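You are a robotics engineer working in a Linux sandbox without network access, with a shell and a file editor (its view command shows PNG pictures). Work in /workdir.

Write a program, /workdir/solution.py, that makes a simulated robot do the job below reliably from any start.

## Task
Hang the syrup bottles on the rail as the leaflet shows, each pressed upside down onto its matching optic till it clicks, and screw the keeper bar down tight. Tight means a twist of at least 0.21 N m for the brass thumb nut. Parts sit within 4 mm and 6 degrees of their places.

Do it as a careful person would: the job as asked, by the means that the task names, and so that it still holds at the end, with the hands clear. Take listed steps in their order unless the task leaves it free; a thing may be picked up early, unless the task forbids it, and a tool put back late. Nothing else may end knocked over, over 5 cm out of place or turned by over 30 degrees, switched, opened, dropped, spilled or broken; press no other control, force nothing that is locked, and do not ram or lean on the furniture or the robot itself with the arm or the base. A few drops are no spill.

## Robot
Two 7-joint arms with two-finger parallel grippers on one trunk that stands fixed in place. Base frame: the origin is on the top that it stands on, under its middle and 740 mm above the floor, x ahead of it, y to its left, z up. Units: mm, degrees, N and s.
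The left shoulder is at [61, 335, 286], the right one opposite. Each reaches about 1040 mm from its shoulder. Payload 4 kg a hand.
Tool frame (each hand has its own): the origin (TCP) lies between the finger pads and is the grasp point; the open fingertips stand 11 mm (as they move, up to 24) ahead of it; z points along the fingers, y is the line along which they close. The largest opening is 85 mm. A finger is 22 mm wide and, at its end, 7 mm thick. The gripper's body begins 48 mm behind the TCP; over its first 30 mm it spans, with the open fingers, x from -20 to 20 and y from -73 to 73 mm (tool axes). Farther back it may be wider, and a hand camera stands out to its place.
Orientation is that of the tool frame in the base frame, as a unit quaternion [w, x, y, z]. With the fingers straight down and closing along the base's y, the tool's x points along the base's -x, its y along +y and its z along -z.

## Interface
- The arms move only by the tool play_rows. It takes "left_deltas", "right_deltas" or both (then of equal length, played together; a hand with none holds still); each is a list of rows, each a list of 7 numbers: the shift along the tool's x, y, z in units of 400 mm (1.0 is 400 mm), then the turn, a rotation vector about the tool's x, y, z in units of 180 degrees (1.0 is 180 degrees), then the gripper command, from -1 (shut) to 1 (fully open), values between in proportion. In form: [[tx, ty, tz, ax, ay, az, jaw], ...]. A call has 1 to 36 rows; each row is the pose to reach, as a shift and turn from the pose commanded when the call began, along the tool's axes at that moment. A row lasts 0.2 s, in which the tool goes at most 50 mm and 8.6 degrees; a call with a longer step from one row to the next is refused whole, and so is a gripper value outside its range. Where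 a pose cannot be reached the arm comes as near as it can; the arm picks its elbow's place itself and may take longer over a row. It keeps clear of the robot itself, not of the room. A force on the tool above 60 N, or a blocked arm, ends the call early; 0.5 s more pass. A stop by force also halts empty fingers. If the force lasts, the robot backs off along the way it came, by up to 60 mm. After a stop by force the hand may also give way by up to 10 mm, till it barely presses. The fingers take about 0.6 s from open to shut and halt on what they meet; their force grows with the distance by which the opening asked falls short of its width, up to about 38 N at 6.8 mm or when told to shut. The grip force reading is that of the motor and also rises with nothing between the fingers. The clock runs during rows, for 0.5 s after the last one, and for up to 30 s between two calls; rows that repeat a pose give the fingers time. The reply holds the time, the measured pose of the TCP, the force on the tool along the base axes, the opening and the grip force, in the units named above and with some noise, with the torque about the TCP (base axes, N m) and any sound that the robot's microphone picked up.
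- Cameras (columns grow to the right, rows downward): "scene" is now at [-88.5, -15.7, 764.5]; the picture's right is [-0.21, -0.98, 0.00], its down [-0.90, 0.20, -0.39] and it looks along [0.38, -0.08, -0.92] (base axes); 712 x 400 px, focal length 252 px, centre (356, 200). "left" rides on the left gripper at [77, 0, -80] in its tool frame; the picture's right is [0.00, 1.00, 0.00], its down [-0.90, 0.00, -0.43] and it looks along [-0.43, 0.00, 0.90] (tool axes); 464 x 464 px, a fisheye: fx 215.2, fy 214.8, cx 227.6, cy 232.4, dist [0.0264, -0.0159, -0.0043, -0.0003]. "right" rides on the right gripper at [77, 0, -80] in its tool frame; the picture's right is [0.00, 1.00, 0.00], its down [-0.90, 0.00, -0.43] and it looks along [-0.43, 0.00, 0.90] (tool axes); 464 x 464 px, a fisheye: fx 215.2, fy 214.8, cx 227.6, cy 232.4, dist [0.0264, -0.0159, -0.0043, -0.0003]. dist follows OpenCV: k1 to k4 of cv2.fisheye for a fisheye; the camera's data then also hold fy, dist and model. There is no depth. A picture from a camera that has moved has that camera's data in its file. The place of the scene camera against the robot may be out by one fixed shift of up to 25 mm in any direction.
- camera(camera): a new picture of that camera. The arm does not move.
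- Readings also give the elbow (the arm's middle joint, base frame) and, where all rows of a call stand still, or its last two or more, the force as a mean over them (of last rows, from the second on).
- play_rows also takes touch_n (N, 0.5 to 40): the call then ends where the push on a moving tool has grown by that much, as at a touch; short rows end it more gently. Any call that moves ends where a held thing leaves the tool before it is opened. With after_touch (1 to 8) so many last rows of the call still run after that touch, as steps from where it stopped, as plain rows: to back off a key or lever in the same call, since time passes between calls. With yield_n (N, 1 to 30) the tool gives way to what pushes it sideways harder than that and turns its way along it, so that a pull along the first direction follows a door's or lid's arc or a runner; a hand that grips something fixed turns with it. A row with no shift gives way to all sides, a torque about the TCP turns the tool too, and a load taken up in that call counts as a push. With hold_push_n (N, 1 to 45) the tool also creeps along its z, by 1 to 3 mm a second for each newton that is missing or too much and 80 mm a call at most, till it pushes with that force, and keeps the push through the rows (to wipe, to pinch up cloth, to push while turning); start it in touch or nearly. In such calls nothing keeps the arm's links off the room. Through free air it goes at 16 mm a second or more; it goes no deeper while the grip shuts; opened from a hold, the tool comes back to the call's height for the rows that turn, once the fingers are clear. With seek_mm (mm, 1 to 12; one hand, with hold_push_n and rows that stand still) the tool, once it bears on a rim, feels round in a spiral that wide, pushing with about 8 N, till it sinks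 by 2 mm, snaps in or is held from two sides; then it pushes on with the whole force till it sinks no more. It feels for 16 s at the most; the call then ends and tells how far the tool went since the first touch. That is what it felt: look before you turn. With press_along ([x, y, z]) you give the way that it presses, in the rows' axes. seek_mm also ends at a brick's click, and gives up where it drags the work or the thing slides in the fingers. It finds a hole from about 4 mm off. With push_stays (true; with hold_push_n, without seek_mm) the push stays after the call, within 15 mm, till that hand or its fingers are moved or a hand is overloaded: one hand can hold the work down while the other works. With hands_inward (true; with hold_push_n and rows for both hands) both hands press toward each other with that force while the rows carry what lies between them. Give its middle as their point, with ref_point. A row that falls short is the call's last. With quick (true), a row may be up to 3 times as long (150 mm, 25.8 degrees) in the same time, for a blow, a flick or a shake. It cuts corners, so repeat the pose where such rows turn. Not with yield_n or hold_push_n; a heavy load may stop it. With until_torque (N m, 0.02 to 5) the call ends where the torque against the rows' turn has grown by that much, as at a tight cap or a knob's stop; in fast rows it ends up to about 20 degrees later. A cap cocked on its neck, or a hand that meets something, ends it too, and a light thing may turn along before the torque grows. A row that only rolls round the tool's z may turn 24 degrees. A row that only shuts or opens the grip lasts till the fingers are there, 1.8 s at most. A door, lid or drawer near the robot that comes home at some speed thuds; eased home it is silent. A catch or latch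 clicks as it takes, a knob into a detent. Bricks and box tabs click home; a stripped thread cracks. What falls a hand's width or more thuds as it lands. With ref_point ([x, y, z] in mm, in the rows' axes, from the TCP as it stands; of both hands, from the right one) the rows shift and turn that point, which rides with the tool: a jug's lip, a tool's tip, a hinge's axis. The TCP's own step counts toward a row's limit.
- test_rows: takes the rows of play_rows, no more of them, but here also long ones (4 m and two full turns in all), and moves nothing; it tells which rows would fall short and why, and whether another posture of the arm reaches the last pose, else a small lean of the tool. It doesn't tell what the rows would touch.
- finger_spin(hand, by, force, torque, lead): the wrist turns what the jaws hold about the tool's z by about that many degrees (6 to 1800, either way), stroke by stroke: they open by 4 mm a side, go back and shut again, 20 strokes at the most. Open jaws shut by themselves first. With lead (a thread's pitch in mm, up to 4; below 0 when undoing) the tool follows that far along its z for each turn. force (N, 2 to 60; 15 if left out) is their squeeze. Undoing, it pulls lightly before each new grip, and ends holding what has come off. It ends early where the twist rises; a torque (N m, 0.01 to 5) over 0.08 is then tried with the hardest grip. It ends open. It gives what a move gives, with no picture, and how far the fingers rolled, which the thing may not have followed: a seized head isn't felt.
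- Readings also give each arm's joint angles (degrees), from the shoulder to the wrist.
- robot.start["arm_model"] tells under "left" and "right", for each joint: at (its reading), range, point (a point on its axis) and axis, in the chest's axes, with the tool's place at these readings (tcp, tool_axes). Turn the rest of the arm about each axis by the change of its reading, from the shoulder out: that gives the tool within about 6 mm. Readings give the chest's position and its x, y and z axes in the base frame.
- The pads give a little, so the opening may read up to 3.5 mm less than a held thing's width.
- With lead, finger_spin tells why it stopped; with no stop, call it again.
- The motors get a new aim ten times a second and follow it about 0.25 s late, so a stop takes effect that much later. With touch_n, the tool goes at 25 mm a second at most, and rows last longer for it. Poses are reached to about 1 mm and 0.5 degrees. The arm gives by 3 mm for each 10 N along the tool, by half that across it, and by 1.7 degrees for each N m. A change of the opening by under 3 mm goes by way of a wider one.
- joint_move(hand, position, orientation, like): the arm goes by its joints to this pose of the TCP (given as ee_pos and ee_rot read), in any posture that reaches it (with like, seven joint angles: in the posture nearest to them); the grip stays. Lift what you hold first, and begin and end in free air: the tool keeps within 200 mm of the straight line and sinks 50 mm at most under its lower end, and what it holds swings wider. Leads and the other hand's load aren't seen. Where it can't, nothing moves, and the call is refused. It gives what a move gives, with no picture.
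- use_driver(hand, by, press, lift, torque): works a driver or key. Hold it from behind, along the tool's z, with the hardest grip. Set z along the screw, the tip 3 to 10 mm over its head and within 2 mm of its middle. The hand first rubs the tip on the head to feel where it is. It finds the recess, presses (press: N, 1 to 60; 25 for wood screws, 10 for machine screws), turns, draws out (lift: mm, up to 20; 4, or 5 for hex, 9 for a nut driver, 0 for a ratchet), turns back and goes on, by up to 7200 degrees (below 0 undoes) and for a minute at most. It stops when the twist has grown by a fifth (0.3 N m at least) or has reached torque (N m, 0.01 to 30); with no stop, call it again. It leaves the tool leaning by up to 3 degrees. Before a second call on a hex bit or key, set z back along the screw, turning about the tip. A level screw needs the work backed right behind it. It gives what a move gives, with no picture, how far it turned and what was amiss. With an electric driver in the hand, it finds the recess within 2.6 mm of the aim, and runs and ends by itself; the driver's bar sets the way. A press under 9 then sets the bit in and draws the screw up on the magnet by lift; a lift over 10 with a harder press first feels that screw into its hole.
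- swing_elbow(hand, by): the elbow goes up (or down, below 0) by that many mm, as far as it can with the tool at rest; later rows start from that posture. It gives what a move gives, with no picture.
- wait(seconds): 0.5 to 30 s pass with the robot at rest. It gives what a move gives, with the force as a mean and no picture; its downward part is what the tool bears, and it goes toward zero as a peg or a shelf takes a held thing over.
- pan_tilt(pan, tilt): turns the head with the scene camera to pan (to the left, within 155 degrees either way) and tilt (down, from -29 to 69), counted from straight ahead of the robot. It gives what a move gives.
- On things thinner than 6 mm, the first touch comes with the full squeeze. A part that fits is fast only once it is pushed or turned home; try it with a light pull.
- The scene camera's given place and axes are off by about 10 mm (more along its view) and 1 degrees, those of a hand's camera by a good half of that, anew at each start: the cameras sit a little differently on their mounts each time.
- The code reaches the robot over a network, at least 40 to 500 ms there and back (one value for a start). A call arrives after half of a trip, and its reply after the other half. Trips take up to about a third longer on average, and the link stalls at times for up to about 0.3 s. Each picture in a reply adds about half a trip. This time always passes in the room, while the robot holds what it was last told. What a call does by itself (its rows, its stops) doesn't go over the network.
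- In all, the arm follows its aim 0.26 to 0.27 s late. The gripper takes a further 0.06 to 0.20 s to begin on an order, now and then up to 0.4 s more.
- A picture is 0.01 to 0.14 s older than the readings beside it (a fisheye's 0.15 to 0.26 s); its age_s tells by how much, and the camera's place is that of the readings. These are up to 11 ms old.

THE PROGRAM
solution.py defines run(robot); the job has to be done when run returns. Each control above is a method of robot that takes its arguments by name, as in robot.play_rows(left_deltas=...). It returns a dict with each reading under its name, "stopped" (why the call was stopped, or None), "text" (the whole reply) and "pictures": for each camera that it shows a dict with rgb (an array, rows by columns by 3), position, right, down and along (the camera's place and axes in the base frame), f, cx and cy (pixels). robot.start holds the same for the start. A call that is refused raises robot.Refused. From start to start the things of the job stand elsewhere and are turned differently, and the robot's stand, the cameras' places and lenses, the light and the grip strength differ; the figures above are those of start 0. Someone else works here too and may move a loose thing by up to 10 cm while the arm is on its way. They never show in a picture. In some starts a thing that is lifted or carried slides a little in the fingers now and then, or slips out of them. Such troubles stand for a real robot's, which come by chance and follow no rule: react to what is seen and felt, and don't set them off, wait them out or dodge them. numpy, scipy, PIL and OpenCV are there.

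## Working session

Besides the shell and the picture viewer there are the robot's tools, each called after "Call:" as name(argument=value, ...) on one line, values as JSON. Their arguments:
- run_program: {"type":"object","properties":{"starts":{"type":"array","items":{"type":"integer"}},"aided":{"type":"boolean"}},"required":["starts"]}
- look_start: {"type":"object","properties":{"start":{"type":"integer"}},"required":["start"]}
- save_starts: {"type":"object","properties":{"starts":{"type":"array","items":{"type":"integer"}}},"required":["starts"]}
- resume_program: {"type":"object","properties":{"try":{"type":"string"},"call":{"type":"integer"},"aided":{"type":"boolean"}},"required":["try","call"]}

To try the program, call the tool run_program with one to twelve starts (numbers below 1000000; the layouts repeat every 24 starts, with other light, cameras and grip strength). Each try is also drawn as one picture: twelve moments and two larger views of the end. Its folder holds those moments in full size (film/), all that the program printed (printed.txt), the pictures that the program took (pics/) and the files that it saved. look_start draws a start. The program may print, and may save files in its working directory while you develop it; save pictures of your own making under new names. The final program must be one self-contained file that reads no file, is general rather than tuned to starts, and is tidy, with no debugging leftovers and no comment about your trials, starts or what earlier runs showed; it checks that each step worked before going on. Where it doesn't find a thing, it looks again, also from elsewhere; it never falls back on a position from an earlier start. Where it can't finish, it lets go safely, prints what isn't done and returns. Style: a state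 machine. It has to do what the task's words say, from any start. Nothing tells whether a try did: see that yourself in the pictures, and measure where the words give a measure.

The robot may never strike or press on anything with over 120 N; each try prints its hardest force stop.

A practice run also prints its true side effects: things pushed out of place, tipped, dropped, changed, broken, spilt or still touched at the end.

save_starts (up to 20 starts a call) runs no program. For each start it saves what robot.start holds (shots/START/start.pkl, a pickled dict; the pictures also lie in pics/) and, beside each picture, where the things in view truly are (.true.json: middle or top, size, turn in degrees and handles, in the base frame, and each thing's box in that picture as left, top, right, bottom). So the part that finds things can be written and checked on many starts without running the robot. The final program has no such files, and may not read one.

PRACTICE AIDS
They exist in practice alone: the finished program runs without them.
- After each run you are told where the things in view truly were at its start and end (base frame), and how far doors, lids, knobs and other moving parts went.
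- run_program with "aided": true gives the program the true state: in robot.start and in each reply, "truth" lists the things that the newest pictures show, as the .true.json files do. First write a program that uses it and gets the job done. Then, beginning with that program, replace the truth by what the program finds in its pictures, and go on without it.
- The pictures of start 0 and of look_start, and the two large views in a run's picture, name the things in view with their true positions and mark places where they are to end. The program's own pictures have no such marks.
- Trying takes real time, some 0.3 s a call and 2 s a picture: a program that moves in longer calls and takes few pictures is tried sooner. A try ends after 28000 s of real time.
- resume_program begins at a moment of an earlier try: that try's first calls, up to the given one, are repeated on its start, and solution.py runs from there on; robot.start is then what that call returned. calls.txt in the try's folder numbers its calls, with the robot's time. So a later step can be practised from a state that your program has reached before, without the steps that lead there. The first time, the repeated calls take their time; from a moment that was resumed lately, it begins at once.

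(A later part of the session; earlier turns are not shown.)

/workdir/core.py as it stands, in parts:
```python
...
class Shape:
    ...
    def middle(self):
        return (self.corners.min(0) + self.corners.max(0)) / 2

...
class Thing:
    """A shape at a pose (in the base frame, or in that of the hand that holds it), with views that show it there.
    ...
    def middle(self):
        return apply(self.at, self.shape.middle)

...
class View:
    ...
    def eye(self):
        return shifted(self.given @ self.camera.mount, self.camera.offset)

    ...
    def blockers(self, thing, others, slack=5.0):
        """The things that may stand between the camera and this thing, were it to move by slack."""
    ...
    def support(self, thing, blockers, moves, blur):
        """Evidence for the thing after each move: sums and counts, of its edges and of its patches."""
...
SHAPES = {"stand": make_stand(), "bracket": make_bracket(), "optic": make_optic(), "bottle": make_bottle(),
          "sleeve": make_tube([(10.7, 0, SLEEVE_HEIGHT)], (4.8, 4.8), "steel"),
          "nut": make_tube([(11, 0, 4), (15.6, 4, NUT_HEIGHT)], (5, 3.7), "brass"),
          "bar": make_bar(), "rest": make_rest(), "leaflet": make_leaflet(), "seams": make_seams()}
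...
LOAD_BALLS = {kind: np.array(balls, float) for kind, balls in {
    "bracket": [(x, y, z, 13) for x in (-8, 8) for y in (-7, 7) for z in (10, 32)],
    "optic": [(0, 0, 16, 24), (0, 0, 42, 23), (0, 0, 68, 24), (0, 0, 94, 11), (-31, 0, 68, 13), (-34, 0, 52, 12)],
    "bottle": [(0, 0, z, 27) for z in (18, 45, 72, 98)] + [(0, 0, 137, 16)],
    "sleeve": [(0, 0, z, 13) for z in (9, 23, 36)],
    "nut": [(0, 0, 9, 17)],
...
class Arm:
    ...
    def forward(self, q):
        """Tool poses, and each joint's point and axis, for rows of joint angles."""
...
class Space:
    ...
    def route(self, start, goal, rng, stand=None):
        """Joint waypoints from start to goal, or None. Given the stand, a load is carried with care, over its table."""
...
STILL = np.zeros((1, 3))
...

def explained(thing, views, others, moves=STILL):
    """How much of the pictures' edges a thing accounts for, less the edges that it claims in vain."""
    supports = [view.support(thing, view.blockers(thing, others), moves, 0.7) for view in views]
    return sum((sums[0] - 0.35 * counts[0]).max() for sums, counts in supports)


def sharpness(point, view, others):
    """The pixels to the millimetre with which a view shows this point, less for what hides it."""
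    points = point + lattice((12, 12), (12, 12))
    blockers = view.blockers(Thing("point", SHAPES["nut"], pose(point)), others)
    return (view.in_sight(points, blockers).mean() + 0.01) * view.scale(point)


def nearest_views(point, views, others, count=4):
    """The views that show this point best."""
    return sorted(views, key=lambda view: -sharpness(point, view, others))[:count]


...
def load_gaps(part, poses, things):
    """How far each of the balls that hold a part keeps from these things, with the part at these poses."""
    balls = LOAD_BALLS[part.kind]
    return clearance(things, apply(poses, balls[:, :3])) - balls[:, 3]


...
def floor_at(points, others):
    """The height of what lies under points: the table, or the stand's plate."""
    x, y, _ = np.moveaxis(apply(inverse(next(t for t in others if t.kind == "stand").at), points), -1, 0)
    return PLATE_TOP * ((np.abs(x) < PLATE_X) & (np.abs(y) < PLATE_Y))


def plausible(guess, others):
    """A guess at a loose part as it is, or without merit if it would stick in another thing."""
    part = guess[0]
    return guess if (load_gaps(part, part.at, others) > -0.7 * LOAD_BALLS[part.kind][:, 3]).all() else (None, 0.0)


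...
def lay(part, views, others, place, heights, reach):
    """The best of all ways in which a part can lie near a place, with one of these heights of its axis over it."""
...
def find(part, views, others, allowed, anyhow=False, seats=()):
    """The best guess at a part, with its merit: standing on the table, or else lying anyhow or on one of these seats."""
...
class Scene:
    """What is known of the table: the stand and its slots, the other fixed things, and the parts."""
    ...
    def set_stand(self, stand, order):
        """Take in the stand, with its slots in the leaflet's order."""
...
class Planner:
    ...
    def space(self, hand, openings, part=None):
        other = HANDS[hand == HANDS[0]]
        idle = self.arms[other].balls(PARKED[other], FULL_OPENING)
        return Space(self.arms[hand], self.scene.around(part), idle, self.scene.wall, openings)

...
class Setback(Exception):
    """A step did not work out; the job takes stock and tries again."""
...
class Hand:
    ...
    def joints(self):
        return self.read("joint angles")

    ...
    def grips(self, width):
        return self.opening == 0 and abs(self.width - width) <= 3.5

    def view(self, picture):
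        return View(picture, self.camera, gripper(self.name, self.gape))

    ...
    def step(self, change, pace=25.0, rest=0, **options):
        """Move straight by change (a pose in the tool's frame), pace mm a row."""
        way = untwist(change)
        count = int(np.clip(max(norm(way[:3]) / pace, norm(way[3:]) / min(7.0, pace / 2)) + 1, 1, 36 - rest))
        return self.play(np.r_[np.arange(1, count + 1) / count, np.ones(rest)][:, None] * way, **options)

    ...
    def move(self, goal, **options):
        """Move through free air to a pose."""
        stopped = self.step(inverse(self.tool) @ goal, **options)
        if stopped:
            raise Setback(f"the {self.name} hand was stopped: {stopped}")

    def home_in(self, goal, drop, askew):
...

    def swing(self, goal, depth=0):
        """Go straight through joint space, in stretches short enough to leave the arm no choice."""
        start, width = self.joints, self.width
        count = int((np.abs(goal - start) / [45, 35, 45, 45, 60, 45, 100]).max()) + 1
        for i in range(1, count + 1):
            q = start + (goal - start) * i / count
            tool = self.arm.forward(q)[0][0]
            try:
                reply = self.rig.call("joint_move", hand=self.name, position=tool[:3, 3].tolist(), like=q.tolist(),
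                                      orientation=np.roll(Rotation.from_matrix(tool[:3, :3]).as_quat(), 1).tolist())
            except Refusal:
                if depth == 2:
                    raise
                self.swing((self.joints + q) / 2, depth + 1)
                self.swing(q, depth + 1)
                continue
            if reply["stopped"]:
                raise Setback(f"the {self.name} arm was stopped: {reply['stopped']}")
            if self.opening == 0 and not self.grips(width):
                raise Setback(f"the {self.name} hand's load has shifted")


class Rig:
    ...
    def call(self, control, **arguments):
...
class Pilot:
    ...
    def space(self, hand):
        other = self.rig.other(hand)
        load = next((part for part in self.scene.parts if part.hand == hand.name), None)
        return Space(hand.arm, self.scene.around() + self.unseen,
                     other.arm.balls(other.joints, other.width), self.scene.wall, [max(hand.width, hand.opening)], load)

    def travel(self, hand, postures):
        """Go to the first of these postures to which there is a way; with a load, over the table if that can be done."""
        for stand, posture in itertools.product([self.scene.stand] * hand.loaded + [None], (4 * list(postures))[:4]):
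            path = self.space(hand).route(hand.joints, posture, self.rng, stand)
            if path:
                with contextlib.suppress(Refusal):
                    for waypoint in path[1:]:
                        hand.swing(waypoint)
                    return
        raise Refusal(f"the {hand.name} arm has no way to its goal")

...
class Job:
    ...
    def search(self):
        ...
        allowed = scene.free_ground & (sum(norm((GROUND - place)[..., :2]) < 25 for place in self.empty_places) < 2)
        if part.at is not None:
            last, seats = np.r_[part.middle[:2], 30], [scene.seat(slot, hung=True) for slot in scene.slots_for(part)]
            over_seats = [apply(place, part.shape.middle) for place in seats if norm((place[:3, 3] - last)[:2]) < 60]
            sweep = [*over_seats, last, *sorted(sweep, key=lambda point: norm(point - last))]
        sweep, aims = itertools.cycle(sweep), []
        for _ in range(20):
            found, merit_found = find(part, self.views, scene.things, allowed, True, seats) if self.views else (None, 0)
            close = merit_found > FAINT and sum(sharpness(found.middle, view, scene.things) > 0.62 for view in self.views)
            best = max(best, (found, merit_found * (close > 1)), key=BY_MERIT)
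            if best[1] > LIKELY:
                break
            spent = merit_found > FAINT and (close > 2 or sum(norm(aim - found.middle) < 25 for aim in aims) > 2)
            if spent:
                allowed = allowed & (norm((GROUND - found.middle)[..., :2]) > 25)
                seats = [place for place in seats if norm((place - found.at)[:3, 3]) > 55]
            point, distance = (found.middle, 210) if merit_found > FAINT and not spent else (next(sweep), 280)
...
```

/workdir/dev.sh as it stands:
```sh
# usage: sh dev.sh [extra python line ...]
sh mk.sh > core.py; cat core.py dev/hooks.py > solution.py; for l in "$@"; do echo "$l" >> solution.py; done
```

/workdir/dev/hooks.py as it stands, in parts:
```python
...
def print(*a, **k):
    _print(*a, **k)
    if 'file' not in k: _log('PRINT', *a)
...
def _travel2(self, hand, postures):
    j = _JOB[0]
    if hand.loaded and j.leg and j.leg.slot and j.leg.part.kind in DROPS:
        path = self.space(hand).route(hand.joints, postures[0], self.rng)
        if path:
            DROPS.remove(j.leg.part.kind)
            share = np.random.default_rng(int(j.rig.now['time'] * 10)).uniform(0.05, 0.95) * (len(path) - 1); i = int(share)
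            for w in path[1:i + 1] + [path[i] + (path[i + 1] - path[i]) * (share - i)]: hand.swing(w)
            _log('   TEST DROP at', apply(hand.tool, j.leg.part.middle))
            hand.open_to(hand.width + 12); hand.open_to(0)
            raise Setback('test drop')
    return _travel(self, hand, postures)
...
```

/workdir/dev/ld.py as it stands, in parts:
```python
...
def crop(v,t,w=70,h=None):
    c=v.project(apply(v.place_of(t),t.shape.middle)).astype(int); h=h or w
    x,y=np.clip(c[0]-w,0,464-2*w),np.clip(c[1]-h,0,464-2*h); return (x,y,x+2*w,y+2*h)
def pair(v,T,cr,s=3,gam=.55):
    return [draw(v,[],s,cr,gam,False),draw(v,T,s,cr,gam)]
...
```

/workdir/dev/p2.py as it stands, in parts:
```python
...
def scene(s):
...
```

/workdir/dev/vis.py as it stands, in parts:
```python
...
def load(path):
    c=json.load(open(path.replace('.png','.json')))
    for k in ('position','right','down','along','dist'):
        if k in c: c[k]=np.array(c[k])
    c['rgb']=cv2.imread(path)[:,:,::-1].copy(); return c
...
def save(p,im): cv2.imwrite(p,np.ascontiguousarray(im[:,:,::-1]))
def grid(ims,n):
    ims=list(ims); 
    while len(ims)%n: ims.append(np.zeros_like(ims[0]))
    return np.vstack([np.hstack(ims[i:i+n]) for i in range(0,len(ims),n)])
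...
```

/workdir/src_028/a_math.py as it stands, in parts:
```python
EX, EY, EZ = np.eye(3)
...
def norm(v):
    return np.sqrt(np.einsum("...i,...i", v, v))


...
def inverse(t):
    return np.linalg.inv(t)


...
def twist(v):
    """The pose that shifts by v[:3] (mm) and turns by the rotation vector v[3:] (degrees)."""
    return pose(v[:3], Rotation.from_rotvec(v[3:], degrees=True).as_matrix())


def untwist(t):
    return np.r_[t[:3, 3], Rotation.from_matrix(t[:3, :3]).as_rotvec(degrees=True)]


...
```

```bash
cd /workdir; ls runs | tail -12; grep -c refused runs/02[3-9]*/log.txt; grep -n refused runs/029_start5/log.txt | cut -c1-420 | head -24
```

```text
025_start84
026_start84
027_start84
028_start5
028_start6
028_start7
028_start75
028_start76
028_start80
028_start84
029_start12
029_start5
runs/023_start72/log.txt:0
runs/023_start73/log.txt:2
runs/023_start74/log.txt:2
runs/023_start75/log.txt:0
runs/023_start76/log.txt:4
runs/023_start77/log.txt:2
runs/023_start81/log.txt:2
runs/023_start94/log.txt:1
runs/024_start78/log.txt:0
runs/024_start79/log.txt:1
runs/024_start80/log.txt:0
runs/024_start82/log.txt:1
runs/024_start83/log.txt:0
runs/024_start84/log.txt:1
runs/024_start85/log.txt:0
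runs/024_start86/log.txt:0
runs/028_start5/log.txt:0
runs/028_start6/log.txt:0
runs/028_start7/log.txt:0
runs/028_start75/log.txt:0
runs/028_start76/log.txt:0
runs/028_start80/log.txt:0
runs/028_start84/log.txt:0
runs/029_start12/log.txt:0
runs/029_start5/log.txt:60
53:   refused joint_move joint_move was refused: it found no way there; nothing moved [  97.5   41.8   31.7   84.4  -37.7   43.8 -141.9] from [  93.7   37.6   39.1   91.5  -38.7   48.2 -114.2]
54:   refused joint_move joint_move was refused: it found no way there; nothing moved [  97.5   41.8   31.7   84.4  -37.7   43.8 -141.9] from [  95.4   39.5   34.6   88.   -37.4   45.3 -128.5]
55:   refused joint_move joint_move was refused: it found no way there; nothing moved [  97.5   41.8   31.7   84.4  -37.7   43.8 -141.9] from [  95.9   40.7   32.2   85.8  -36.7   44.5 -135.7]
56:   refused joint_move joint_move was refused: it found no way there; nothing moved [ 97.5  41.8  31.7  84.3 142.3 -43.9  38. ] from [ 93.1  42.   35.5  93.4 114.4 -37.8  17.3]
57:   refused joint_move joint_move was refused: it found no way there; nothing moved [ 97.5  41.8  31.7  84.3 142.3 -43.9  38. ] from [ 95.2  41.9  33.6  88.7 128.3 -41.   27.6]
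58:   refused joint_move joint_move was refused: it found no way there; nothing moved [ 97.5  41.8  31.7  84.3 142.3 -43.9  38. ] from [ 96.7  42.3  33.6  86.1 134.5 -43.3  33.2]
59:   refused joint_move joint_move was refused: it found no way there; nothing moved [  62.    43.4  -30.8   82.7 -152.   -40.7  -10.4] from [  65.5   45.3  -29.4   85.3 -106.2  -38.    -1.7]
60:   refused joint_move joint_move was refused: it found no way there; nothing moved [  62.    43.4  -30.8   82.7 -152.   -40.7  -10.4] from [  62.9   45.   -32.    83.5 -127.5  -40.5   -6.8]
61:   refused joint_move joint_move was refused: it found no way there; nothing moved [  62.    43.4  -30.8   82.7 -152.   -40.7  -10.4] from [  61.4   45.   -33.5   82.6 -138.   -41.7   -9.5]
62:   refused joint_move joint_move was refused: it found no way there; nothing moved [  79.7   39.3    0.7   83.5   -6.8   37.6 -164.5] from [  73.3   40.2    1.8   91.   -32.2   20.4 -125.1]
63:   refused joint_move joint_move was refused: it found no way there; nothing moved [  79.7   39.3    0.7   83.5   -6.8   37.6 -164.5] from [  77.7   39.7    3.1   87.3  -21.5   29.2 -143.3]
64:   refused joint_move joint_move was refused: it found no way there; nothing moved [  79.7   39.3    0.7   83.5   -6.8   37.6 -164.5] from [  79.9   39.6    3.8   85.3  -15.7   33.6 -152.9]
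65:   refused joint_move joint_move was refused: it found no way there; nothing moved [  97.5   41.8   31.7   84.4  -37.7   43.8 -141.9] from [  86.7   35.1   18.5   91.7  -18.6   31.4 -148.8]
66:   refused joint_move joint_move was refused: it found no way there; nothing moved [  97.5   41.8   31.7   84.4  -37.7   43.8 -141.9] from [  92.2   38.6   25.2   87.7  -27.6   37.9 -146.1]
67:   refused joint_move joint_move was refused: it found no way there; nothing moved [  97.5   41.8   31.7   84.4  -37.7   43.8 -141.9] from [  94.8   40.2   28.2   86.   -32.3   40.6 -144.2]
68:   refused joint_move joint_move was refused: it found no way there; nothing moved [ 87.5  38.   34.5  87.3  90.8   7.  -62.1] from [ 91.   39.2  34.2  87.   48.   17.4 -88.5]
69:   refused joint_move joint_move was refused: it found no way there; nothing moved [ 94.2  40.8  29.8  94.3 130.  -25.1  -1.2] from [ 86.4  37.7  32.3  87.2  92.4   8.4 -62.9]
70:   refused joint_move joint_move was refused: it found no way there; nothing moved [ 90.3  39.2  31.1  90.8 111.2  -8.3 -32. ] from [ 86.4  37.7  32.3  87.2  92.4   8.4 -62.9]
71:   refused joint_move joint_move was refused: it found no way there; nothing moved [ 97.5  41.8  31.7  84.3 142.3 -43.9  38. ] from [ 94.4  40.9  30.2  94.2 129.8 -25.4  -1.3]
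72:   refused joint_move joint_move was refused: it found no way there; nothing moved [ 97.5  41.8  31.7  84.3 142.3 -43.9  38. ] from [ 96.   41.4  30.9  89.2 136.2 -34.5  18. ]
73:   refused joint_move joint_move was refused: it found no way there; nothing moved [ 97.5  41.8  31.7  84.3 142.3 -43.9  38. ] from [ 96.5  41.7  31.   86.4 139.7 -39.4  27.6]
74:   refused joint_move joint_move was refused: it found no way there; nothing moved [  62.    43.4  -30.8   82.7 -152.   -40.7  -10.4] from [  61.7   43.6  -23.8   82.6 -100.4  -38.7   -4.2]
75:   refused joint_move joint_move was refused: it found no way there; nothing moved [  62.    43.4  -30.8   82.7 -152.   -40.7  -10.4] from [  60.7   44.1  -29.6   82.5 -124.1  -40.8   -8.2]
76:   refused joint_move joint_move was refused: it found no way there; nothing moved [  62.    43.4  -30.8   82.7 -152.   -40.7  -10.4] from [  60.2   44.3  -32.4   82.6 -136.1  -41.4  -10.4]
```

```bash
cd /workdir; cat src/f_plan.py src/l_planner.py | cut -c1-160
```

```text
MARGIN, SLIDE = 22.0, 40.0


def robot_body():
    """The robot's own fixed parts: the mast between the arms, and the arms' columns."""
    foot = make_solid(((-135, 64), (-33, 33), (0, 128)), ((-215, -45), (-90, 90), (690, 840)),
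                      lathes=[([(53, 0), (53, 58)], (-8, 0))])
    pole = make_solid(((-38, 38), (-23, 23), (0, 660)))
    column = make_solid(lathes=[([(48, 0), (48, 205)], (0, 0))])
    return [Thing("robot", foot, np.eye(4)), Thing("robot", pole, pose((0, 0, 100), turn(EY, -14.5))),
            Thing("robot", column, upright(61, 335)), Thing("robot", column, upright(61, -335))]


class Space:
    """The free space for one arm, with its fingers and its load as they are or will be."""

    def __init__(self, arm, obstacles, other_balls, wall, openings, load=None):
        self.arm, self.obstacles, self.other, self.wall = arm, obstacles, other_balls, wall
        self.hand_balls = np.unique(np.vstack([tool_balls(opening) for opening in openings]), axis=0)
        if load:
            balls = LOAD_BALLS[load.kind]
            balls = np.column_stack([apply(load.at, balls[:, :3]), balls[:, 3]])
            self.hand_balls = np.vstack([self.hand_balls, balls])
            self.load_balls = np.vstack([balls, (0, 0, 0, load.slack)])

    def _gaps(self, centres, radii, cap, floor=0.0):
        flat, r = centres.reshape(-1, 3), np.tile(radii, len(centres))
        low, high = (np.ascontiguousarray(flat.T) + side * (r + cap) for side in (-1, 1))
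        gap = np.minimum(flat[:, 2] - floor, flat[:, 0] - self.wall) - r

        def within(hull):
            return np.flatnonzero(((high > hull.min(0)[:, None]) & (low < hull.max(0)[:, None])).all(0))

        for thing in self.obstacles:
            near = within(apply(thing.at, thing.shape.corners))
            if len(near):
                gap[near] = np.minimum(gap[near], thing.shape.distance(apply(inverse(thing.at), flat[near])) - r[near])
        for balls in np.array_split(self.other, [7, 15]):
            near = within(np.vstack([balls[:, :3] - balls[:, 3:], balls[:, :3] + balls[:, 3:]]))
            if len(near):
                gap[near] = np.minimum(gap[near], (cdist(flat[near], balls[:, :3]) - balls[:, 3]).min(1) - r[near])
        return np.minimum(gap.reshape(centres.shape[:2]).min(1), cap)

    def _column_gaps(self, centres, radii):
        offset = centres - self.arm.shoulder
        offset[..., 2] = np.maximum(offset[..., 2], 0)
        return (norm(offset) - radii - 48).min(1)

    def hand_gap(self, tools, cap=40.0):
        """The least gap of the hand and its load, for each tool pose."""
        centres, radii = apply(tools, self.hand_balls[:, :3]), self.hand_balls[:, 3]
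        return np.minimum(self._gaps(centres, radii, cap), self._column_gaps(centres, radii))

    def slide_gap(self, tools):
        """The load's least gap to other things if it should slide down in the fingers, for each tool pose."""
        centres = apply(tools, self.load_balls[:, :3]) - SLIDE * EZ
        return self._gaps(centres, self.load_balls[:, 3], cap=MARGIN + 2, floor=-1.4 * MARGIN)

    def gap(self, q, cap=40.0):
        """The least gap of the whole arm, for each posture."""
        tools, links = self.arm.links(q)
        radii = self.arm.LINK_RADII
        gap = np.minimum(self.hand_gap(tools, cap), self._gaps(links[:, 2:], radii[2:], cap))
        gap = np.minimum(gap, self._column_gaps(links[:, 10:], radii[10:] - 8))
        own = apply(inverse(tools), links[:, :8]).reshape(-1, 3)
        apart = (cdist(own, self.hand_balls[:, :3]) - self.hand_balls[:, 3]).min(1).reshape(-1, 8) - (radii[:8] - 8)
        return np.minimum(gap, apart.min(1))

    def route(self, start, goal, rng, stand=None):
        """Joint waypoints from start to goal, or None. Given the stand, a load is carried with care, over its table."""
        def margins(q):
            if not stand:
                return self.gap(q)[:, None]
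            tools = self.arm.forward(q)[0]
            return np.column_stack([self.gap(q), self.slide_gap(tools), inset(stand, tools[:, :3, 3]) / 4])

        def wanted(q):
            """Full margins, but for the stretches near the ends, which may lie in a tight place."""
            gain = 0.6 * np.maximum(np.abs(q[:, None] - ends).max(2) - 8, 0)[..., None]
            if stand:
                away = cdist(*[self.arm.forward(some)[0][:, :3, 3] for some in (q, ends)])[..., None]
                gain = np.maximum(gain, 0.25 * (away - 15)) * [1, 1.6, 0.4]
            return np.minimum((at_ends + gain).min(1), MARGIN)

        def passable(a, b):
            share = np.linspace(0, 1, int(np.abs(b - a) @ [10, 12, 8, 8, 4, 5, 2] / 45) + 3)[:, None]
            return all((margins(q) >= wanted(q)).all() for q in (a + (b - a) * share[2::4], a + (b - a) * share))

        def risk(a, b):
            q = a[..., None, :] + (b - a)[..., None, :] * np.linspace(0, 1, 7)[:, None]
            points = self.arm.forward(q.reshape(-1, 7))[0][:, :3, 3].reshape(*q.shape[:-1], 3)
            weight = 1 + points[..., 2] / 100 + 3 * ramp(inset(stand, points), 220, 80)
            lengths = norm(np.diff(points, axis=-2)) + norm(b - a)[..., None] / 5
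            return (lengths * (weight[..., 1:] + weight[..., :-1])).sum(-1)

        ends, limits = np.array([start, goal]), self.arm.limits + [6, -6]
        at_ends = margins(ends) - 2
        path = [start, goal] if passable(start, goal) else connect(start, goal, limits, passable, rng)
        return improved(path, risk, limits, passable, rng) if path and stand else path


def connect(start, goal, limits, passable, rng, tries=500):
    """A way between two postures, from two random trees that grow toward each other; None if they do not meet."""
    low = np.maximum(np.minimum(start, goal) - 45, limits[:, 0])
    high = np.minimum(np.maximum(start, goal) + 45, limits[:, 1])
    trees = [[[start]], [[goal]]]

    def grow(tree, toward, stride):
        branch = tree[norm((np.array([branch[-1] for branch in tree]) - toward) * [1, 1, 1, 1, 0.5, 0.6, 0.3]).argmin()]
        step = toward - branch[-1]
        new = branch[-1] + step * min(1, stride / (np.abs(step).max() + 1e-9))
        if not passable(branch[-1], new):
            return False
        tree.append([*branch, new])
        return True

    for attempt in range(tries):
        one, other = trees[attempt % 2], trees[1 - attempt % 2]
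        if grow(one, rng.uniform(low, high), rng.uniform(15, 60)) and grow(other, one[-1][-1], 360):
            return shortened(shortened(trees[0][-1] + trees[1][-1][-2::-1], passable)[::-1], passable)[::-1]
    return None


def shortened(path, passable):
    """A way with its corners cut."""
    path = [p for a, b in zip(path, path[1:]) for p in (a, (a + b) / 2)] + path[-1:]
    kept = [0]
    while kept[-1] < len(path) - 1:
        i = kept[-1]
        kept.append(next(j for j in range(len(path) - 1, i, -1) if j == i + 1 or passable(path[i], path[j])))
    return [path[i] for i in kept]


def improved(path, cost, limits, passable, rng, sweeps=30):
    """A way whose corners have been nudged so that it costs less."""
    pieces = [np.linspace(a, b, int(norm(b - a) / 60) + 2)[:-1] for a, b in zip(path, path[1:])]
    path = np.vstack([*pieces, path[-1]])
    for size, i in itertools.product(np.geomspace(20, 3, sweeps), range(1, len(path) - 1)):
        before, after = path[i - 1], path[i + 1]
        trials = path[i] + rng.uniform(0, 0.6, (60, 1)) * ((before + after) / 2 - path[i])
        trials = np.vstack([path[i], np.clip(trials + rng.normal(0, size, (60, 7)) * rng.random((60, 1)), *limits.T)])
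        costs = cost(before, trials) + cost(trials, after)
        better = np.argsort(costs)[:(costs < costs[0]).sum()]
        for trial in trials[better[::len(better) // 4 + 1]]:
            if passable(before, trial) and passable(trial, after):
                path[i] = trial
                break
    return list(path)


def rate_strokes(space, stations):
    """Rate straight strokes of the tool through the stations, each an array with one pose for each candidate.

    The work is done at the first station, and the stroke is entered at the second. Returns three arrays,
    over the postures that can do it: the candidate, the merit, and the posture at the entry.
    """
    arm, alive = space.arm, np.arange(len(stations[0]))
    for tools in stations:
        alive = alive[space.hand_gap(tools[alive], cap=1.0) > 0] if len(alive) else alive
    first, index = arm.postures(stations[0][alive]) if len(alive) else (np.zeros((0, 7)), alive)
    index, merit, entry = alive[index], np.full(len(first), 100.0), first
    for number, tools in enumerate(stations):
        if not len(index):
            return index, merit, entry
        q, reached = arm.follow(tools[index], first, rounds=6)
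        ease = np.min([arm.room(q) - 3, np.abs(q[:, 5]) - 10, q[:, 3] - 16], axis=0)
        keep = np.flatnonzero(reached & (ease > 0) & (np.abs(q - first).max(1) < 50))
        gap = space.gap(q[keep], cap=12.0) if len(keep) else np.zeros(0)
        keep, gap = keep[gap > 0], gap[gap > 0]
        entry = q if number == 1 else entry
        first, entry, index = first[keep], entry[keep], index[keep]
        merit = np.min([merit[keep], 2 * np.minimum(ease[keep], 15), 18 + gap], axis=0)
    if len(index):
        elbow = arm.forward(first)[1][:, 3, 2]
        merit = merit - np.maximum(0, 560 - elbow) / 15 - np.maximum(0, np.abs(first[:, 2]) - 100) / 10
    return index, merit, entry
PARKED = {"left": np.array([0.0, -12, 90, 88, 0, 90, 0]), "right": np.array([0.0, -12, 90, 88, 0, 90, 0])}
GOOD, NO_WAY = 8.0, -99.0
KEPT_CLEAR = make_solid(((-90, 90), (-90, 90), (-5, 0)))


class Leg:
    """One carry: a hand takes the part by a grip and brings it to goal, a slot's seat or a place on the table."""

    def __init__(self, part, hand, grasp, grip, goal, slot=None):
        self.part, self.hand, self.grasp, self.grip, self.goal, self.slot = part, hand, grasp, grip, goal, slot
        self.rough = bool(part.hand) or is_fallen(part)

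    def adopt(self, gape, sure):
        """Go on with the grip as it is, now that the part has slid in the fingers."""
        part = self.part
        self.grip, part.slack = inverse(part.at), part.slack if sure else min(part.shape.radius, 60)
        self.grasp = Grasp(gape, 20, [(self.grip, 0)], self.grasp.seats and sure and part.kind != "nut")

    @property
    def up(self):
        """The way along which the part comes off its goal."""
        return self.goal[:3, 2] * np.sign(self.goal[2, 2]) if self.slot else EZ

    @property
    def rise(self):
        return OVERLAP[self.part.kind] + HOVER if self.slot else LIFT + self.part.slack


class Planner:
    """Chooses hands, grips and postures, for a scene in which the idle arm is parked."""

    def __init__(self, scene, arms):
        self.scene, self.arms, self.failures = scene, arms, []

    def space(self, hand, openings, part=None):
        other = HANDS[hand == HANDS[0]]
        idle = self.arms[other].balls(PARKED[other], FULL_OPENING)
        return Space(self.arms[hand], self.scene.around(part), idle, self.scene.wall, openings)

    def strokes(self, hand, part, grasp, tools, rise, placing):
        """Rate the strokes that take the part up, or put it down, at these tool poses."""
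        space = self.space(hand, (grasp.width, grasp.opening), part)
        raised, back = shifted(tools, rise * EZ), tools @ pose(-BACK * EZ)
        stations = [tools, *((raised, back) if placing else (back, raised)), tools @ pose(-BACK / 2 * EZ)]
        return rate_strokes(space, stations)

    def merits(self, hand, part, grasp, places, rise=LIFT, grips=slice(None)):
        """The merit of each grip (columns) with the part at each place (rows)."""
        tools = places[:, None] @ grasp.grips[grips]
        _, first, same = np.unique(tools.reshape(-1, 16).round(3) + 0.0, axis=0, return_index=True, return_inverse=True)
        index, merit, _ = self.strokes(hand, part, grasp, tools.reshape(-1, 4, 4)[first], rise, False)
        best = np.full(len(first), NO_WAY)
        np.maximum.at(best, index, merit)
        merits = best[same].reshape(tools.shape[:2])
        for failed in (tool for name, tool in self.failures if name == hand):
            alike = np.einsum("...ij,ij", tools[..., :3, :3], failed[:3, :3]) > 2.85
            merits -= 10 * (alike & (norm(tools[..., :3, 3] - failed[:3, 3]) < 25))
        return merits

    def rate(self, part, grasps):
        return {(hand, grasp): self.merits(hand, part, grasp, part.at[None])[0] for hand in HANDS for grasp in grasps}

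    def picks(self, part):
        picks = self.rate(part, GRASPS[part.kind])
        if part.kind in CRAMPED and max(merits.max() for merits in picks.values()) < GOOD:
            picks.update(self.rate(part, [CRAMPED[part.kind]]))
        return picks

    def goals(self, slot):
        return np.array([self.scene.seat(slot) @ upright(0, 0, 0, yaw) for yaw in SYMMETRIES.get(slot.kind, [0])])

    def aims(self, leg):
        return self.goals(leg.slot) if leg.slot else leg.goal[None]

    def places(self, slot, part=None):
        part = part or Thing(slot.kind, SHAPES[slot.kind], np.eye(4))
        return {(hand, grasp): self.merits(hand, part, grasp, self.goals(slot), OVERLAP[slot.kind] + HOVER)
                for hand in HANDS for grasp in GRASPS[slot.kind] if grasp.seats}

    def direct(self, part, slot, picks, places):
        """The best single carry to the slot, with its merit."""
        best = (NO_WAY / 2, None)
        for (hand, grasp), merits in places.items():
            both = np.minimum(merits, picks[hand, grasp]) - grasp.costs
            i, j = np.unravel_index(both.argmax(), both.shape)
            if both[i, j] > best[0]:
                best = (both[i, j], Leg(part, hand, grasp, grasp.grips[j], self.goals(slot)[i], slot))
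        return best

    def spots(self, part, near):
        """Roomy places on the table, spread out, the nearest to a point and to the stand first."""
        points = GROUND[::5, ::5].reshape(-1, 3)
        points = points[(inset(self.scene.stand, points) > 90) & (points[:, 0] > 120)]
        for _, failed in self.failures:
            points = points[norm((points - failed[:3, 3])[:, :2]) > 50]
        room = np.minimum(clearance(self.scene.around(part), points + 10 * EZ), 110)
        worth = room - (norm(points - near) + norm(points - self.scene.stand.middle)) / 20
        chosen = []
        for point in points[room > 55][np.argsort(-worth[room > 55])]:
            if all(norm(point - other) > 70 for other in chosen):
                chosen.append(point)
        return chosen

    def stops(self, part, spot, lies):
        """The poses in which a part has room at this spot, lying in one of these ways."""
        poses = np.array([upright(*spot, yaw) @ lie for lie in lies for yaw in range(0, 360, 30)])
        inside = inset(self.scene.stand, apply(poses, LOAD_BALLS[part.kind][:, :3])) > 60
        return poses[(inside & (load_gaps(part, poses, self.scene.around(part)) > 25)).all(1)]

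    def put_aside(self, leg, near):
        """A carry that puts the held part down on the table, upright if it can be; None if there is none."""
        part = leg.part
        on_side = [part.shape.resting(turn(EY, 90) @ turn(EZ, roll)) for roll in range(0, 360, 90)]
        over_fingers = [part.shape.resting(turn(EY, way) @ leg.grip[:3, :3].T) for way in (180, 150, -150)]
        for lies in ([np.eye(4)], on_side, over_fingers, shifted(np.array(over_fingers), 25 * EZ)):
            stops = np.vstack([np.zeros((0, 4, 4))] + [self.stops(part, spot, lies) for spot in self.spots(part, near)])
            index, merit, _ = self.strokes(leg.hand, part, leg.grasp, stops @ leg.grip, LIFT + part.slack, placing=True)
            if len(index):
                best = index[(np.minimum(merit, 22) - norm(stops[index, :3, 3] - near) / 100).argmax()]
                return Leg(part, leg.hand, leg.grasp, leg.grip, stops[best])
        return None

    def in_place(self, part, grasps, slot=None):
        """The best way to take hold of a part that is not to be lifted; None if there is none."""
        (hand, grasp), merits = max(self.rate(part, grasps).items(), key=lambda pick: (pick[1] - pick[0][1].costs).max())
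        if merits.max() <= NO_WAY:
            return None
        goal = pose(self.scene.seat(slot, hung=True)[:3, 3], part.at[:3, :3]) if slot else part.at
        return Leg(part, hand, grasp, grasp.grips[(merits - grasp.costs).argmax()], goal, slot)

    def by_table(self, part, picks, places, lies=(np.eye(4),)):
        """The best carry to a place on the table, with its merit; given places, a second carry must reach one of them."""
        def shortlist(merits, grasp):
            worth = merits - grasp.costs
            return np.argsort(-worth)[:min(10, int((merits > NO_WAY).sum()))]

        places = {way: merits.max(0) for way, merits in places.items()}
        best = (NO_WAY / 2, None)
        for tried, spot in enumerate(self.spots(part, part.middle), 1):
            stops = self.stops(part, spot, lies)
            onward = np.full(len(stops), NO_WAY if places else 30.0)
            for (hand, grasp), merits in places.items():
                some = shortlist(merits, grasp)
                if len(some) and len(stops):
                    worth = np.minimum(self.merits(hand, part, grasp, stops, grips=some), merits[some]) - grasp.costs[some]
                    onward = np.maximum(onward, worth.max(1))
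            stops, onward = stops[onward > best[0]], onward[onward > best[0]]
            for (hand, grasp), merits in picks.items():
                some = shortlist(merits, grasp)
                if len(some) and len(stops):
                    worth = np.minimum(self.merits(hand, part, grasp, stops, grips=some), merits[some]) - grasp.costs[some]
                    worth = np.minimum(worth, onward[:, None]) + 0.1 * np.maximum(worth, onward[:, None])
                    i, j = np.unravel_index(worth.argmax(), worth.shape)
                    if worth[i, j] > best[0]:
                        best = (worth[i, j], Leg(part, hand, grasp, grasp.grips[some[j]], stops[i]))
            if best[0] > GOOD + 8 or best[1] and tried >= 14:
                break
        return best

    def toward_upright(self, part):
        """The carry that stands a fallen part up, or else brings it to where that can be done; None if there is none."""
        grasp, lies = righting(part)
        _, leg = self.by_table(part, self.rate(part, [grasp]), {}, lies)
        if leg:
            return leg
        stops = np.vstack([self.stops(part, spot, lies) for spot in self.spots(part, part.middle)[:4]])
        places = {(hand, grasp): self.merits(hand, part, grasp, stops) for hand in HANDS}
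        return self.by_table(part, self.rate(part, list(moving(part))), places, [part.shape.resting(part.at[:3, :3])])[1]

    def next_leg(self, slots, parts):
        """The next carry toward one of these slots, the hardest slot first; None if there is none."""
        for part in parts:
            slot, rider = self.scene.slot_under(part), self.scene.rider(part)
            if rider:
                return self.by_table(rider, self.picks(rider), {})[1]
            if slot:
                return self.in_place(part, [grasp for grasp in GRASPS[part.kind] if grasp.seats], slot)
            if is_tipped(part):
                return self.in_place(part, [astride(part)])
        for leg in filter(None, map(self.toward_upright, filter(is_fallen, parts))):
            return leg
        parts = [part for part in parts if not is_fallen(part)]
        picks = {part: self.picks(part) for part in parts}
        places = {slot: self.places(slot, next((p for p in parts if slot.colour and p.colour == slot.colour), None))
                  for slot in slots}
        ease = {slot: max((m - way[1].costs).max() for way, m in places[slot].items()) for slot in slots}
        for slot in sorted((slot for slot in slots if ease[slot] > NO_WAY / 2), key=ease.get):
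            fitting = [part for part in parts if part.colour == slot.colour]
            best = max([(NO_WAY / 2, None)] + [self.direct(part, slot, picks[part], places[slot]) for part in fitting],
                       key=lambda option: option[0])
            if best[0] < min(GOOD, ease[slot] - 6) and fitting:
                part = max(fitting, key=lambda p: max((m - way[1].costs).max() for way, m in picks[p].items()))
                detour = self.by_table(part, picks[part], places[slot])
                best = detour if detour[0] > best[0] + 8 else best
            if best[1]:
                return best[1]
        return None

    def supposing(self, absent=(), present=()):
        """A planner for the scene without some of its parts, or with more things in it."""
        planner = copy.copy(self)
        planner.scene = copy.copy(self.scene)
        planner.scene.parts, planner.scene.fixtures = without(self.scene.parts, *absent), [*self.scene.fixtures, *present]
        return planner

    def make_room(self, part):
        """A carry that takes away a loose neighbour that keeps the hands off this part; None if there is none."""
        def choice(*absent):
            return sum((merits > NO_WAY).sum() for merits in self.supposing(absent).rate(part, holds(part)).values())

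        gaps = {other: load_gaps(part, part.at, [other]).min() for other in without(self.scene.loose, part)}
        near = [other for other in sorted(gaps, key=gaps.get) if gaps[other] < 110]
        if choice(*near) <= choice():
            return None
        planner = self.supposing(present=[Thing("kept clear", KEPT_CLEAR, upright(*part.middle[:2]))])
        for other in sorted(near, key=choice, reverse=True):
            if is_tipped(other):
                leg = self.in_place(other, [astride(other)])
            else:
                lie = other.shape.resting(other.at[:3, :3]) if is_fallen(other) else np.eye(4)
                _, leg = planner.by_table(other, self.rate(other, holds(other)), {}, [lie])
            if leg:
                return leg
        return None
```

```bash
cd /workdir; cat > dev/e1.py <<'EOF'
from dev.ed import *
sub('m_rig','''        for i in range(1, count + 1):
            q = start + (goal - start) * i / count
            tool = self.arm.forward(q)[0][0]
            try:
                reply = self.rig.call("joint_move", hand=self.name, position=tool[:3, 3].tolist(), like=q.tolist(),
                                      orientation=np.roll(Rotation.from_matrix(tool[:3, :3]).as_quat(), 1).tolist())
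            except Refusal:
                if depth == 2:
                    raise
                self.swing((self.joints + q) / 2, depth + 1)
                self.swing(q, depth + 1)
                continue
            if reply["stopped"]:
                raise Setback(f"the {self.name} arm was stopped: {reply['stopped']}")
            if self.opening == 0 and not self.grips(width):
                raise Setback(f"the {self.name} hand's load has shifted")
''','''        for posture in np.linspace(start, goal, count + 1)[1:]:
            stopped = self.stride(posture)
            if stopped:
                raise Setback(f"the {self.name} arm was stopped: {stopped}")
            if self.opening == 0 and not self.grips(width):
                raise Setback(f"the {self.name} hand's load has shifted")

    def stride(self, posture, halvings=2):
        """Go to a posture nearby: by halves if that is refused, and the last bit by rows. Returns why it stopped."""
        tool = self.arm.forward(posture)[0][0]
        quaternion = np.roll(Rotation.from_matrix(tool[:3, :3]).as_quat(), 1)
        try:
            return self.rig.call("joint_move", hand=self.name, position=tool[:3, 3].tolist(),
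                                 orientation=quaternion.tolist(), like=posture.tolist())["stopped"]
        except Refusal:
            if halvings:
                return self.stride((self.joints + posture) / 2, halvings - 1) or self.stride(posture, halvings - 1)
            rest = untwist(inverse(self.tool) @ tool)
            if norm(rest[:3]) > 40 or norm(rest[3:]) > 15 or posture[5] * self.joints[5] < 15 ** 2:
                raise
            return self.step(twist(rest), pace=10, touch_n=8)
''')
sub('m_rig','def swing(self, goal, depth=0):','def swing(self, goal):')
sub('m_rig','''        if stopped:
            raise Setback(f"the {self.name} hand was stopped: {stopped}")
''','''        if stopped or norm((self.tool - goal)[:3, 3]) > 8:
            raise Setback(f"the {self.name} hand was stopped: {stopped or 'it cannot get there'}")
''')
sub('n_pilot','''        for stand, posture in itertools.product([self.scene.stand] * hand.loaded + [None], (4 * list(postures))[:4]):
            path = self.space(hand).route(hand.joints, posture, self.rng, stand)
            if path:
                with contextlib.suppress(Refusal):
                    for waypoint in path[1:]:
                        hand.swing(waypoint)
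                    return
''','''        trials = itertools.product([self.scene.stand] * hand.loaded + [None], (4 * list(postures))[:4])
        paths = (self.space(hand).route(hand.joints, posture, self.rng, stand) for stand, posture in trials)
        for path in itertools.islice(filter(None, paths), 3):
            with contextlib.suppress(Refusal):
                for waypoint in path[1:]:
                    hand.swing(waypoint)
                return
''')
sub('i_find','''    """A guess at a loose part as it is, or without merit if it would stick in another thing."""
    part = guess[0]
    return guess if (load_gaps(part, part.at, others) > -0.7 * LOAD_BALLS[part.kind][:, 3]).all() else (None, 0.0)
''','''    """A guess at a loose part has no merit if it would stick in another thing; grey on grey, only its edges count."""
    part, merit_found = guess
    if (load_gaps(part, part.at, others) < -0.7 * LOAD_BALLS[part.kind][:, 3]).any():
        return None, 0.0
    if part.kind == "bracket" and floor_at(part.middle, others):
        return part, min(merit_found, outline(part, part.views, others) - 0.12)
    return guess
''')
sub('h_fit','''def explained(''','''def outline(thing, views, others):
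    """How far the pictures show a thing's edges, from 0 to 1."""
    sums, counts = map(sum, zip(*[view.support(thing, view.blockers(thing, others), STILL, 0.7) for view in views]))
    return float(sums[0, 0] / (counts[0, 0] + 4))


def explained(''')
sub('h_fit','''def nearest_views(''','''def close_ups(part, views, others):
    """How many of the views show a part's middle or its top from near by."""
    return sum(max(sharpness(part.middle + z * EZ, view, others) for z in (0, 25)) > 0.62 for view in views)


def nearest_views(''')
sub('p_job','''sum(sharpness(found.middle, view, scene.things) > 0.62 for view in self.views)''','''close_ups(found, self.views, scene.things)''')
EOF
python -m dev.e1; sed -i 's/route(hand.joints, postures\[0\], self.rng)/route(hand.joints, postures[0], self.rng, self.scene.stand)/' dev/hooks.py; grep -n "def twist" -A6 src/a_math.py; grep -n "def untwist" -A4 src/a_math.py; sh dev.sh; cat dev/b2.py | head -40
```

```text
51:def twist(v):
52-    """The pose that shifts by v[:3] (mm) and turns by the rotation vector v[3:] (degrees)."""
53-    return pose(v[:3], Rotation.from_rotvec(v[3:], degrees=True).as_matrix())
54-
55-
56-def untwist(t):
57-    return np.r_[t[:3, 3], Rotation.from_matrix(t[:3, :3]).as_rotvec(degrees=True)]
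56:def untwist(t):
57-    return np.r_[t[:3, 3], Rotation.from_matrix(t[:3, :3]).as_rotvec(degrees=True)]
58-
59-
60-def between(a, b, share):
from dev.ld import *
import sys
G={'028_start5':[(50,54,59),(72,76,84,98,227),(242,247,255,260),(275,279)],'028_start6':[(160,169)],'028_start7':[(76,79,83,89),(104,109,117)],
'028_start80':[(75,81,86,91),(103,106,109,115),(141,145,153),(227,232),(286,291,297),(339,345,349),(366,371,375),(391,395),(49,53,58)],'028_start84':[(71,74,82,87)]}
S=SHAPES['bracket']; CUBE=Rotation.create_group('O').as_matrix()
def groups():
    for run,gs in G.items():
        for g in gs:
            L=[load(run,n) for n in g]; views=[l[0] for l in L]
            tr=[[t for t in l[3]['truth'] if 'bracket' in t['name']] for l in L]
            c=[t for t in tr[0] if t.get('tilt',0)>20 and t['centre'][2]<30] or [min(tr[-1],key=lambda t:norm(np.array(t['centre'])-views[-1].tool[:3,3]))]
            t=c[0]; others=[x for x in L[0][1] if not x.hand and not (x.kind=='bracket' and norm(x.middle-t['centre'])<30)]
            yield run,g,views,others,t
if __name__=='__main__':
    out=[]
    for run,g,views,others,t in groups():
        t0=time.time(); R=[]
        f0,_=lay(Thing('bracket',S,np.eye(4)),views,others,np.array(t['centre']),(21,),3)
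        for r in CUBE:
            seed=upright(*f0.middle[:2])@S.resting(f0.at[:3,:3]@r)
            f,m=best_of(Thing('bracket',S,seed),views,others,[([seed],lattice((2,1),(2,1)))],FALLEN); R.append((f.at,m))
        out.append((run,g,R)); print(run,g,t['centre'],t['yaw'],t.get('tilt'),t['foot_top_z'],'%.1fs'%(time.time()-t0),np.sort([m for _,m in R])[::-1][:5])
    pickle.dump(out,open('dev/scenes/b2.pkl','wb'))
```

```bash
cd /workdir; export OMP_NUM_THREADS=1 OPENBLAS_NUM_THREADS=1; cat > dev/b14.py <<'EOF'
from dev.b2 import *
for run,ns in [('029_start5',(571,579,583)),('029_start5',(583,589,595)),('029_start5',(602,605,609)),('029_start5',(613,618)),('028_start5',(336,345,354)),('028_start5',(321,326,331))]:
    L=[load(run,n) for n in ns]; views=[l[0] for l in L]; O=[t for t in L[-1][1] if not t.hand]
    Sc=Scene(); Sc.set_stand(O[4],{'green':88.,'yellow':0.,'red':-88.}); Sc.fixtures+=[x for x in O if x.kind=='leaflet']
    out=[]
    for kind,col in (('bracket',None),('sleeve',None),('nut',None),('optic','yellow'),('optic','green'),('bottle','red')):
        f,m=find(Thing(kind,SHAPES[kind],None,col),views,O,Sc.free_ground,True)
        out.append('%s %.2f %s e%.2f'%(kind,m,f.middle.round(),outline(f,f.views,O)) if f else kind+' -')
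    print(run,ns,' | '.join(out),flush=True)
EOF
(timeout 550 python -m dev.b14 > v/b14.txt 2>&1 &) ; timeout 550 python -m dev.b10; sleep 20; cat v/b14.txt
```

```text
028_start5 (50, 54, 59) find 0.63 err 0.3 mm 0 deg (3.6s) | follow 0.69 err 0.0 mm 0 deg (2.1s)
028_start5 (72, 76, 84, 98, 227) find 0.57 err 0.1 mm 1 deg (12.7s) | follow 0.56 err 0.0 mm 0 deg (2.7s)
028_start5 (242, 247, 255, 260) find 0.67 err 0.1 mm 0 deg (3.8s) | follow 0.66 err 0.0 mm 0 deg (1.9s)
028_start5 (275, 279) find 0.78 err 0.1 mm 1 deg (2.4s) | follow 0.68 err 0.4 mm 1 deg (0.1s)
028_start6 (160, 169) find 0.67 err 0.2 mm 1 deg (3.3s) | follow 0.70 err 0.5 mm 1 deg (1.7s)
028_start7 (76, 79, 83, 89) find 0.75 err 0.1 mm 1 deg (3.5s) | follow 0.66 err 0.0 mm 0 deg (1.8s)
028_start7 (104, 109, 117) find 0.64 err 0.2 mm 0 deg (2.4s) | follow 0.66 err 0.0 mm 0 deg (1.3s)
028_start80 (75, 81, 86, 91) find 0.59 err 0.2 mm 0 deg (9.2s) | follow 0.63 err 0.0 mm 0 deg (2.3s)
028_start80 (103, 106, 109, 115) find 0.68 err 0.1 mm 0 deg (4.5s) | follow 0.63 err 0.0 mm 0 deg (2.4s)
028_start80 (141, 145, 153) find 0.69 err 0.2 mm 1 deg (2.2s) | follow 0.74 err 0.0 mm 0 deg (1.3s)
028_start80 (227, 232) find 0.59 err 0.1 mm 0 deg (11.0s) | follow 0.40 err 0.1 mm 0 deg (2.1s)
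028_start80 (286, 291, 297) find 0.63 err 0.2 mm 0 deg (2.7s) | follow 0.67 err 0.0 mm 0 deg (1.6s)
028_start80 (339, 345, 349) find 0.72 err 0.1 mm 0 deg (2.9s) | follow 0.71 err 0.0 mm 0 deg (1.5s)
028_start80 (366, 371, 375) find 0.66 err 0.3 mm 1 deg (2.6s) | follow 0.66 err 0.0 mm 0 deg (1.4s)
028_start80 (391, 395) find 0.78 err 0.4 mm 0 deg (2.1s) | follow 0.72 err 0.4 mm 0 deg (0.1s)
028_start80 (49, 53, 58) find 0.69 err 0.6 mm 1 deg (2.9s) | follow 0.77 err 0.6 mm 1 deg (0.1s)
029_start5 (571, 579, 583) bracket 0.35 [ 458. -190.   18.] e0.19 | sleeve 0.56 [ 439. -191.    9.] e0.58 | nut 0.29 [ 198. -628.    7.] e0.26 | optic 0.29 [ 180. -511.   52.] e0.29 | optic - | bottle 0.31 [ 275. -864.   76.] e0.40
029_start5 (583, 589, 595) bracket 0.40 [466. -58.  17.] e0.25 | sleeve 0.47 [ 134. -397.   19.] e0.33 | nut 0.42 [427.  41.   9.] e0.29 | optic 0.22 [ 206. -228.   52.] e0.20 | optic 0.02 [97. 43. 52.] e0.03 | bottle 0.25 [263.  87.  76.] e0.21
029_start5 (602, 605, 609) bracket 0.41 [ 471. -293.   18.] e0.19 | sleeve 0.60 [ 442. -268.   10.] e0.50 | nut 0.37 [ 254. -827.   10.] e0.44 | optic 0.28 [ 169. -489.   52.] e0.27 | optic 0.26 [-37. 394.  27.] e0.32 | bottle 0.07 [254.   3.  76.] e0.08
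029_start5 (613, 618) bracket 0.58 [ 218. -365.   30.] e0.71 | sleeve 0.57 [ 145. -141.   19.] e0.43 | nut 0.30 [ 101. -845.    9.] e0.25 | optic 0.30 [ 249. -228.   27.] e0.27 | optic 0.10 [147.  98.  52.] e0.17 | bottle -
```

```bash
cd /workdir; export OMP_NUM_THREADS=1 OPENBLAS_NUM_THREADS=1; cat v/b14.txt | tail -2; grep -h "find sleeve" runs/0[12]*/log.txt | grep -v "z \[ *-\?0\. *-\?0\. *10\.\]" | head -30; grep -l "find sleeve.*z \[.*0\.[0-9 ]\]" runs/*/log.txt;  cat > dev/b15.py <<'EOF'
from dev.b2 import *
ims=[]
for run,ns,kind,at in [('029_start5',(571,579,583),'sleeve',(439,-191)),('029_start5',(602,605,609),'sleeve',(442,-268)),('029_start5',(613,618),'sleeve',(145,-141)),('029_start5',(613,618),'bracket',(218,-365))]:
    L=[load(run,n) for n in ns]; views=[l[0] for l in L]; O=L[-1][1]
    f,m=lay(Thing(kind,SHAPES[kind],np.eye(4)),views,O,np.r_[at,0.],(21,),6)
    print(kind,m,f.middle,[(t['name'],t['centre']) for l in L for t in l[3]['truth'] if norm(np.array(t['centre'])-f.middle)<70])
    for v in nearest_views(f.middle+20*EZ,views,O,2): ims+=pair(v,[f],crop(v,f,55),2,.7)
V.save('v/a.png',V.grid(ims,4))
EOF
python -m dev.b15
```

```text
029_start5 (602, 605, 609) bracket 0.41 [ 471. -293.   18.] e0.19 | sleeve 0.60 [ 442. -268.   10.] e0.50 | nut 0.37 [ 254. -827.   10.] e0.44 | optic 0.28 [ 169. -489.   52.] e0.27 | optic 0.26 [-37. 394.  27.] e0.32 | bottle 0.07 [254.   3.  76.] e0.08
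029_start5 (613, 618) bracket 0.58 [ 218. -365.   30.] e0.71 | sleeve 0.57 [ 145. -141.   19.] e0.43 | nut 0.30 [ 101. -845.    9.] e0.25 | optic 0.30 [ 249. -228.   27.] e0.27 | optic 0.10 [147.  98.  52.] e0.17 | bottle -
   find sleeve 0.57 [443.5 122.1  10.2] z [-9.9 -0.4 -0.9]
   find sleeve 0.45 [442.4 122.9  10.8] z [10.   0.8  0.2]
   find sleeve 0.45 [444.1 121.8  11.8] z [9.9 1.1 0.1]
   find sleeve 0.39 [447.  415.   10.3] z [-10.    0.2  -0.1]
   find sleeve 0.41 [457.4 408.2   9.9] z [  0.3 -10.    0.4]
   find sleeve 0.35 [126.  384.6  12.1] z [ 9.3 -3.6  0.1]
   find sleeve 0.40 [459.4 388.1  10.1] z [ 2.  -9.8  0.1]
   find sleeve 0.37 [465.2 387.5  10.5] z [ 4.6 -8.9 -0. ]
   find sleeve 0.43 [ 447.9 -222.7    8.7] z [-0.1 10.  -0. ]
   find sleeve 0.33 [475.5 363.4  11.6] z [ 0.1 10.  -0.3]
   find sleeve 0.32 [ 476.  -515.7   10.7] z [ -0.1 -10.    0.1]
   find sleeve 0.42 [ 412.1 -896.6   10.8] z [8.9 4.6 0. ]
   find sleeve 0.35 [ 477.3 -782.5    9.3] z [-0.6 10.  -0.2]
   find sleeve 0.33 [474.9 223.9  10.7] z [ 0.2 10.  -0.3]
   find sleeve 0.32 [-203.9  408.3   11.5] z [-4.2  9.1 -0.1]
   find sleeve 0.34 [ 449.9 -581.6   11.2] z [ 0.1 10.   0. ]
   find sleeve 0.50 [ 447.5 -864.5   10.8] z [-10.    0.2   0.2]
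   find sleeve 0.31 [ 407.7 -310.8   11.7] z [ 4.2 -9.1  0.2]
   find sleeve 0.31 [ 390.3 -228.2    9.9] z [ 3.1 -9.5 -0.3]
   find sleeve 0.31 [ 390.3 -228.2    9.9] z [ 3.1 -9.5 -0.3]
   find sleeve 0.36 [ 478.2 -866.6    7.9] z [ 0.1 10.  -0.4]
   find sleeve 0.33 [ 475.  -867.4    9.2] z [ 1.   9.9 -0.5]
   find sleeve 0.33 [ 475.  -867.4    9.2] z [ 1.   9.9 -0.5]
   find sleeve 0.33 [ 475.  -867.4    9.2] z [ 1.   9.9 -0.5]
   find sleeve 0.33 [ 475.  -867.4    9.2] z [ 1.   9.9 -0.5]
   find sleeve 0.59 [225.5 -80.3  19.5] z [  0.1 -10.   -0.5]
runs/022_start15/log.txt
runs/022_start9/log.txt
runs/024_start84/log.txtTraceback (most recent call last):
  File "<frozen runpy>", line 203, in _run_module_as_main
  File "<frozen runpy>", line 88, in _run_code
  File "/workdir/dev/b15.py", line 6, in <module>
    print(kind,m,f.middle,[(t['name'],t['centre']) for l in L for t in l[3]['truth'] if norm(np.array(t['centre'])-f.middle)<70])
                 ^^^^^^^^
AttributeError: 'NoneType' object has no attribute 'middle'
```

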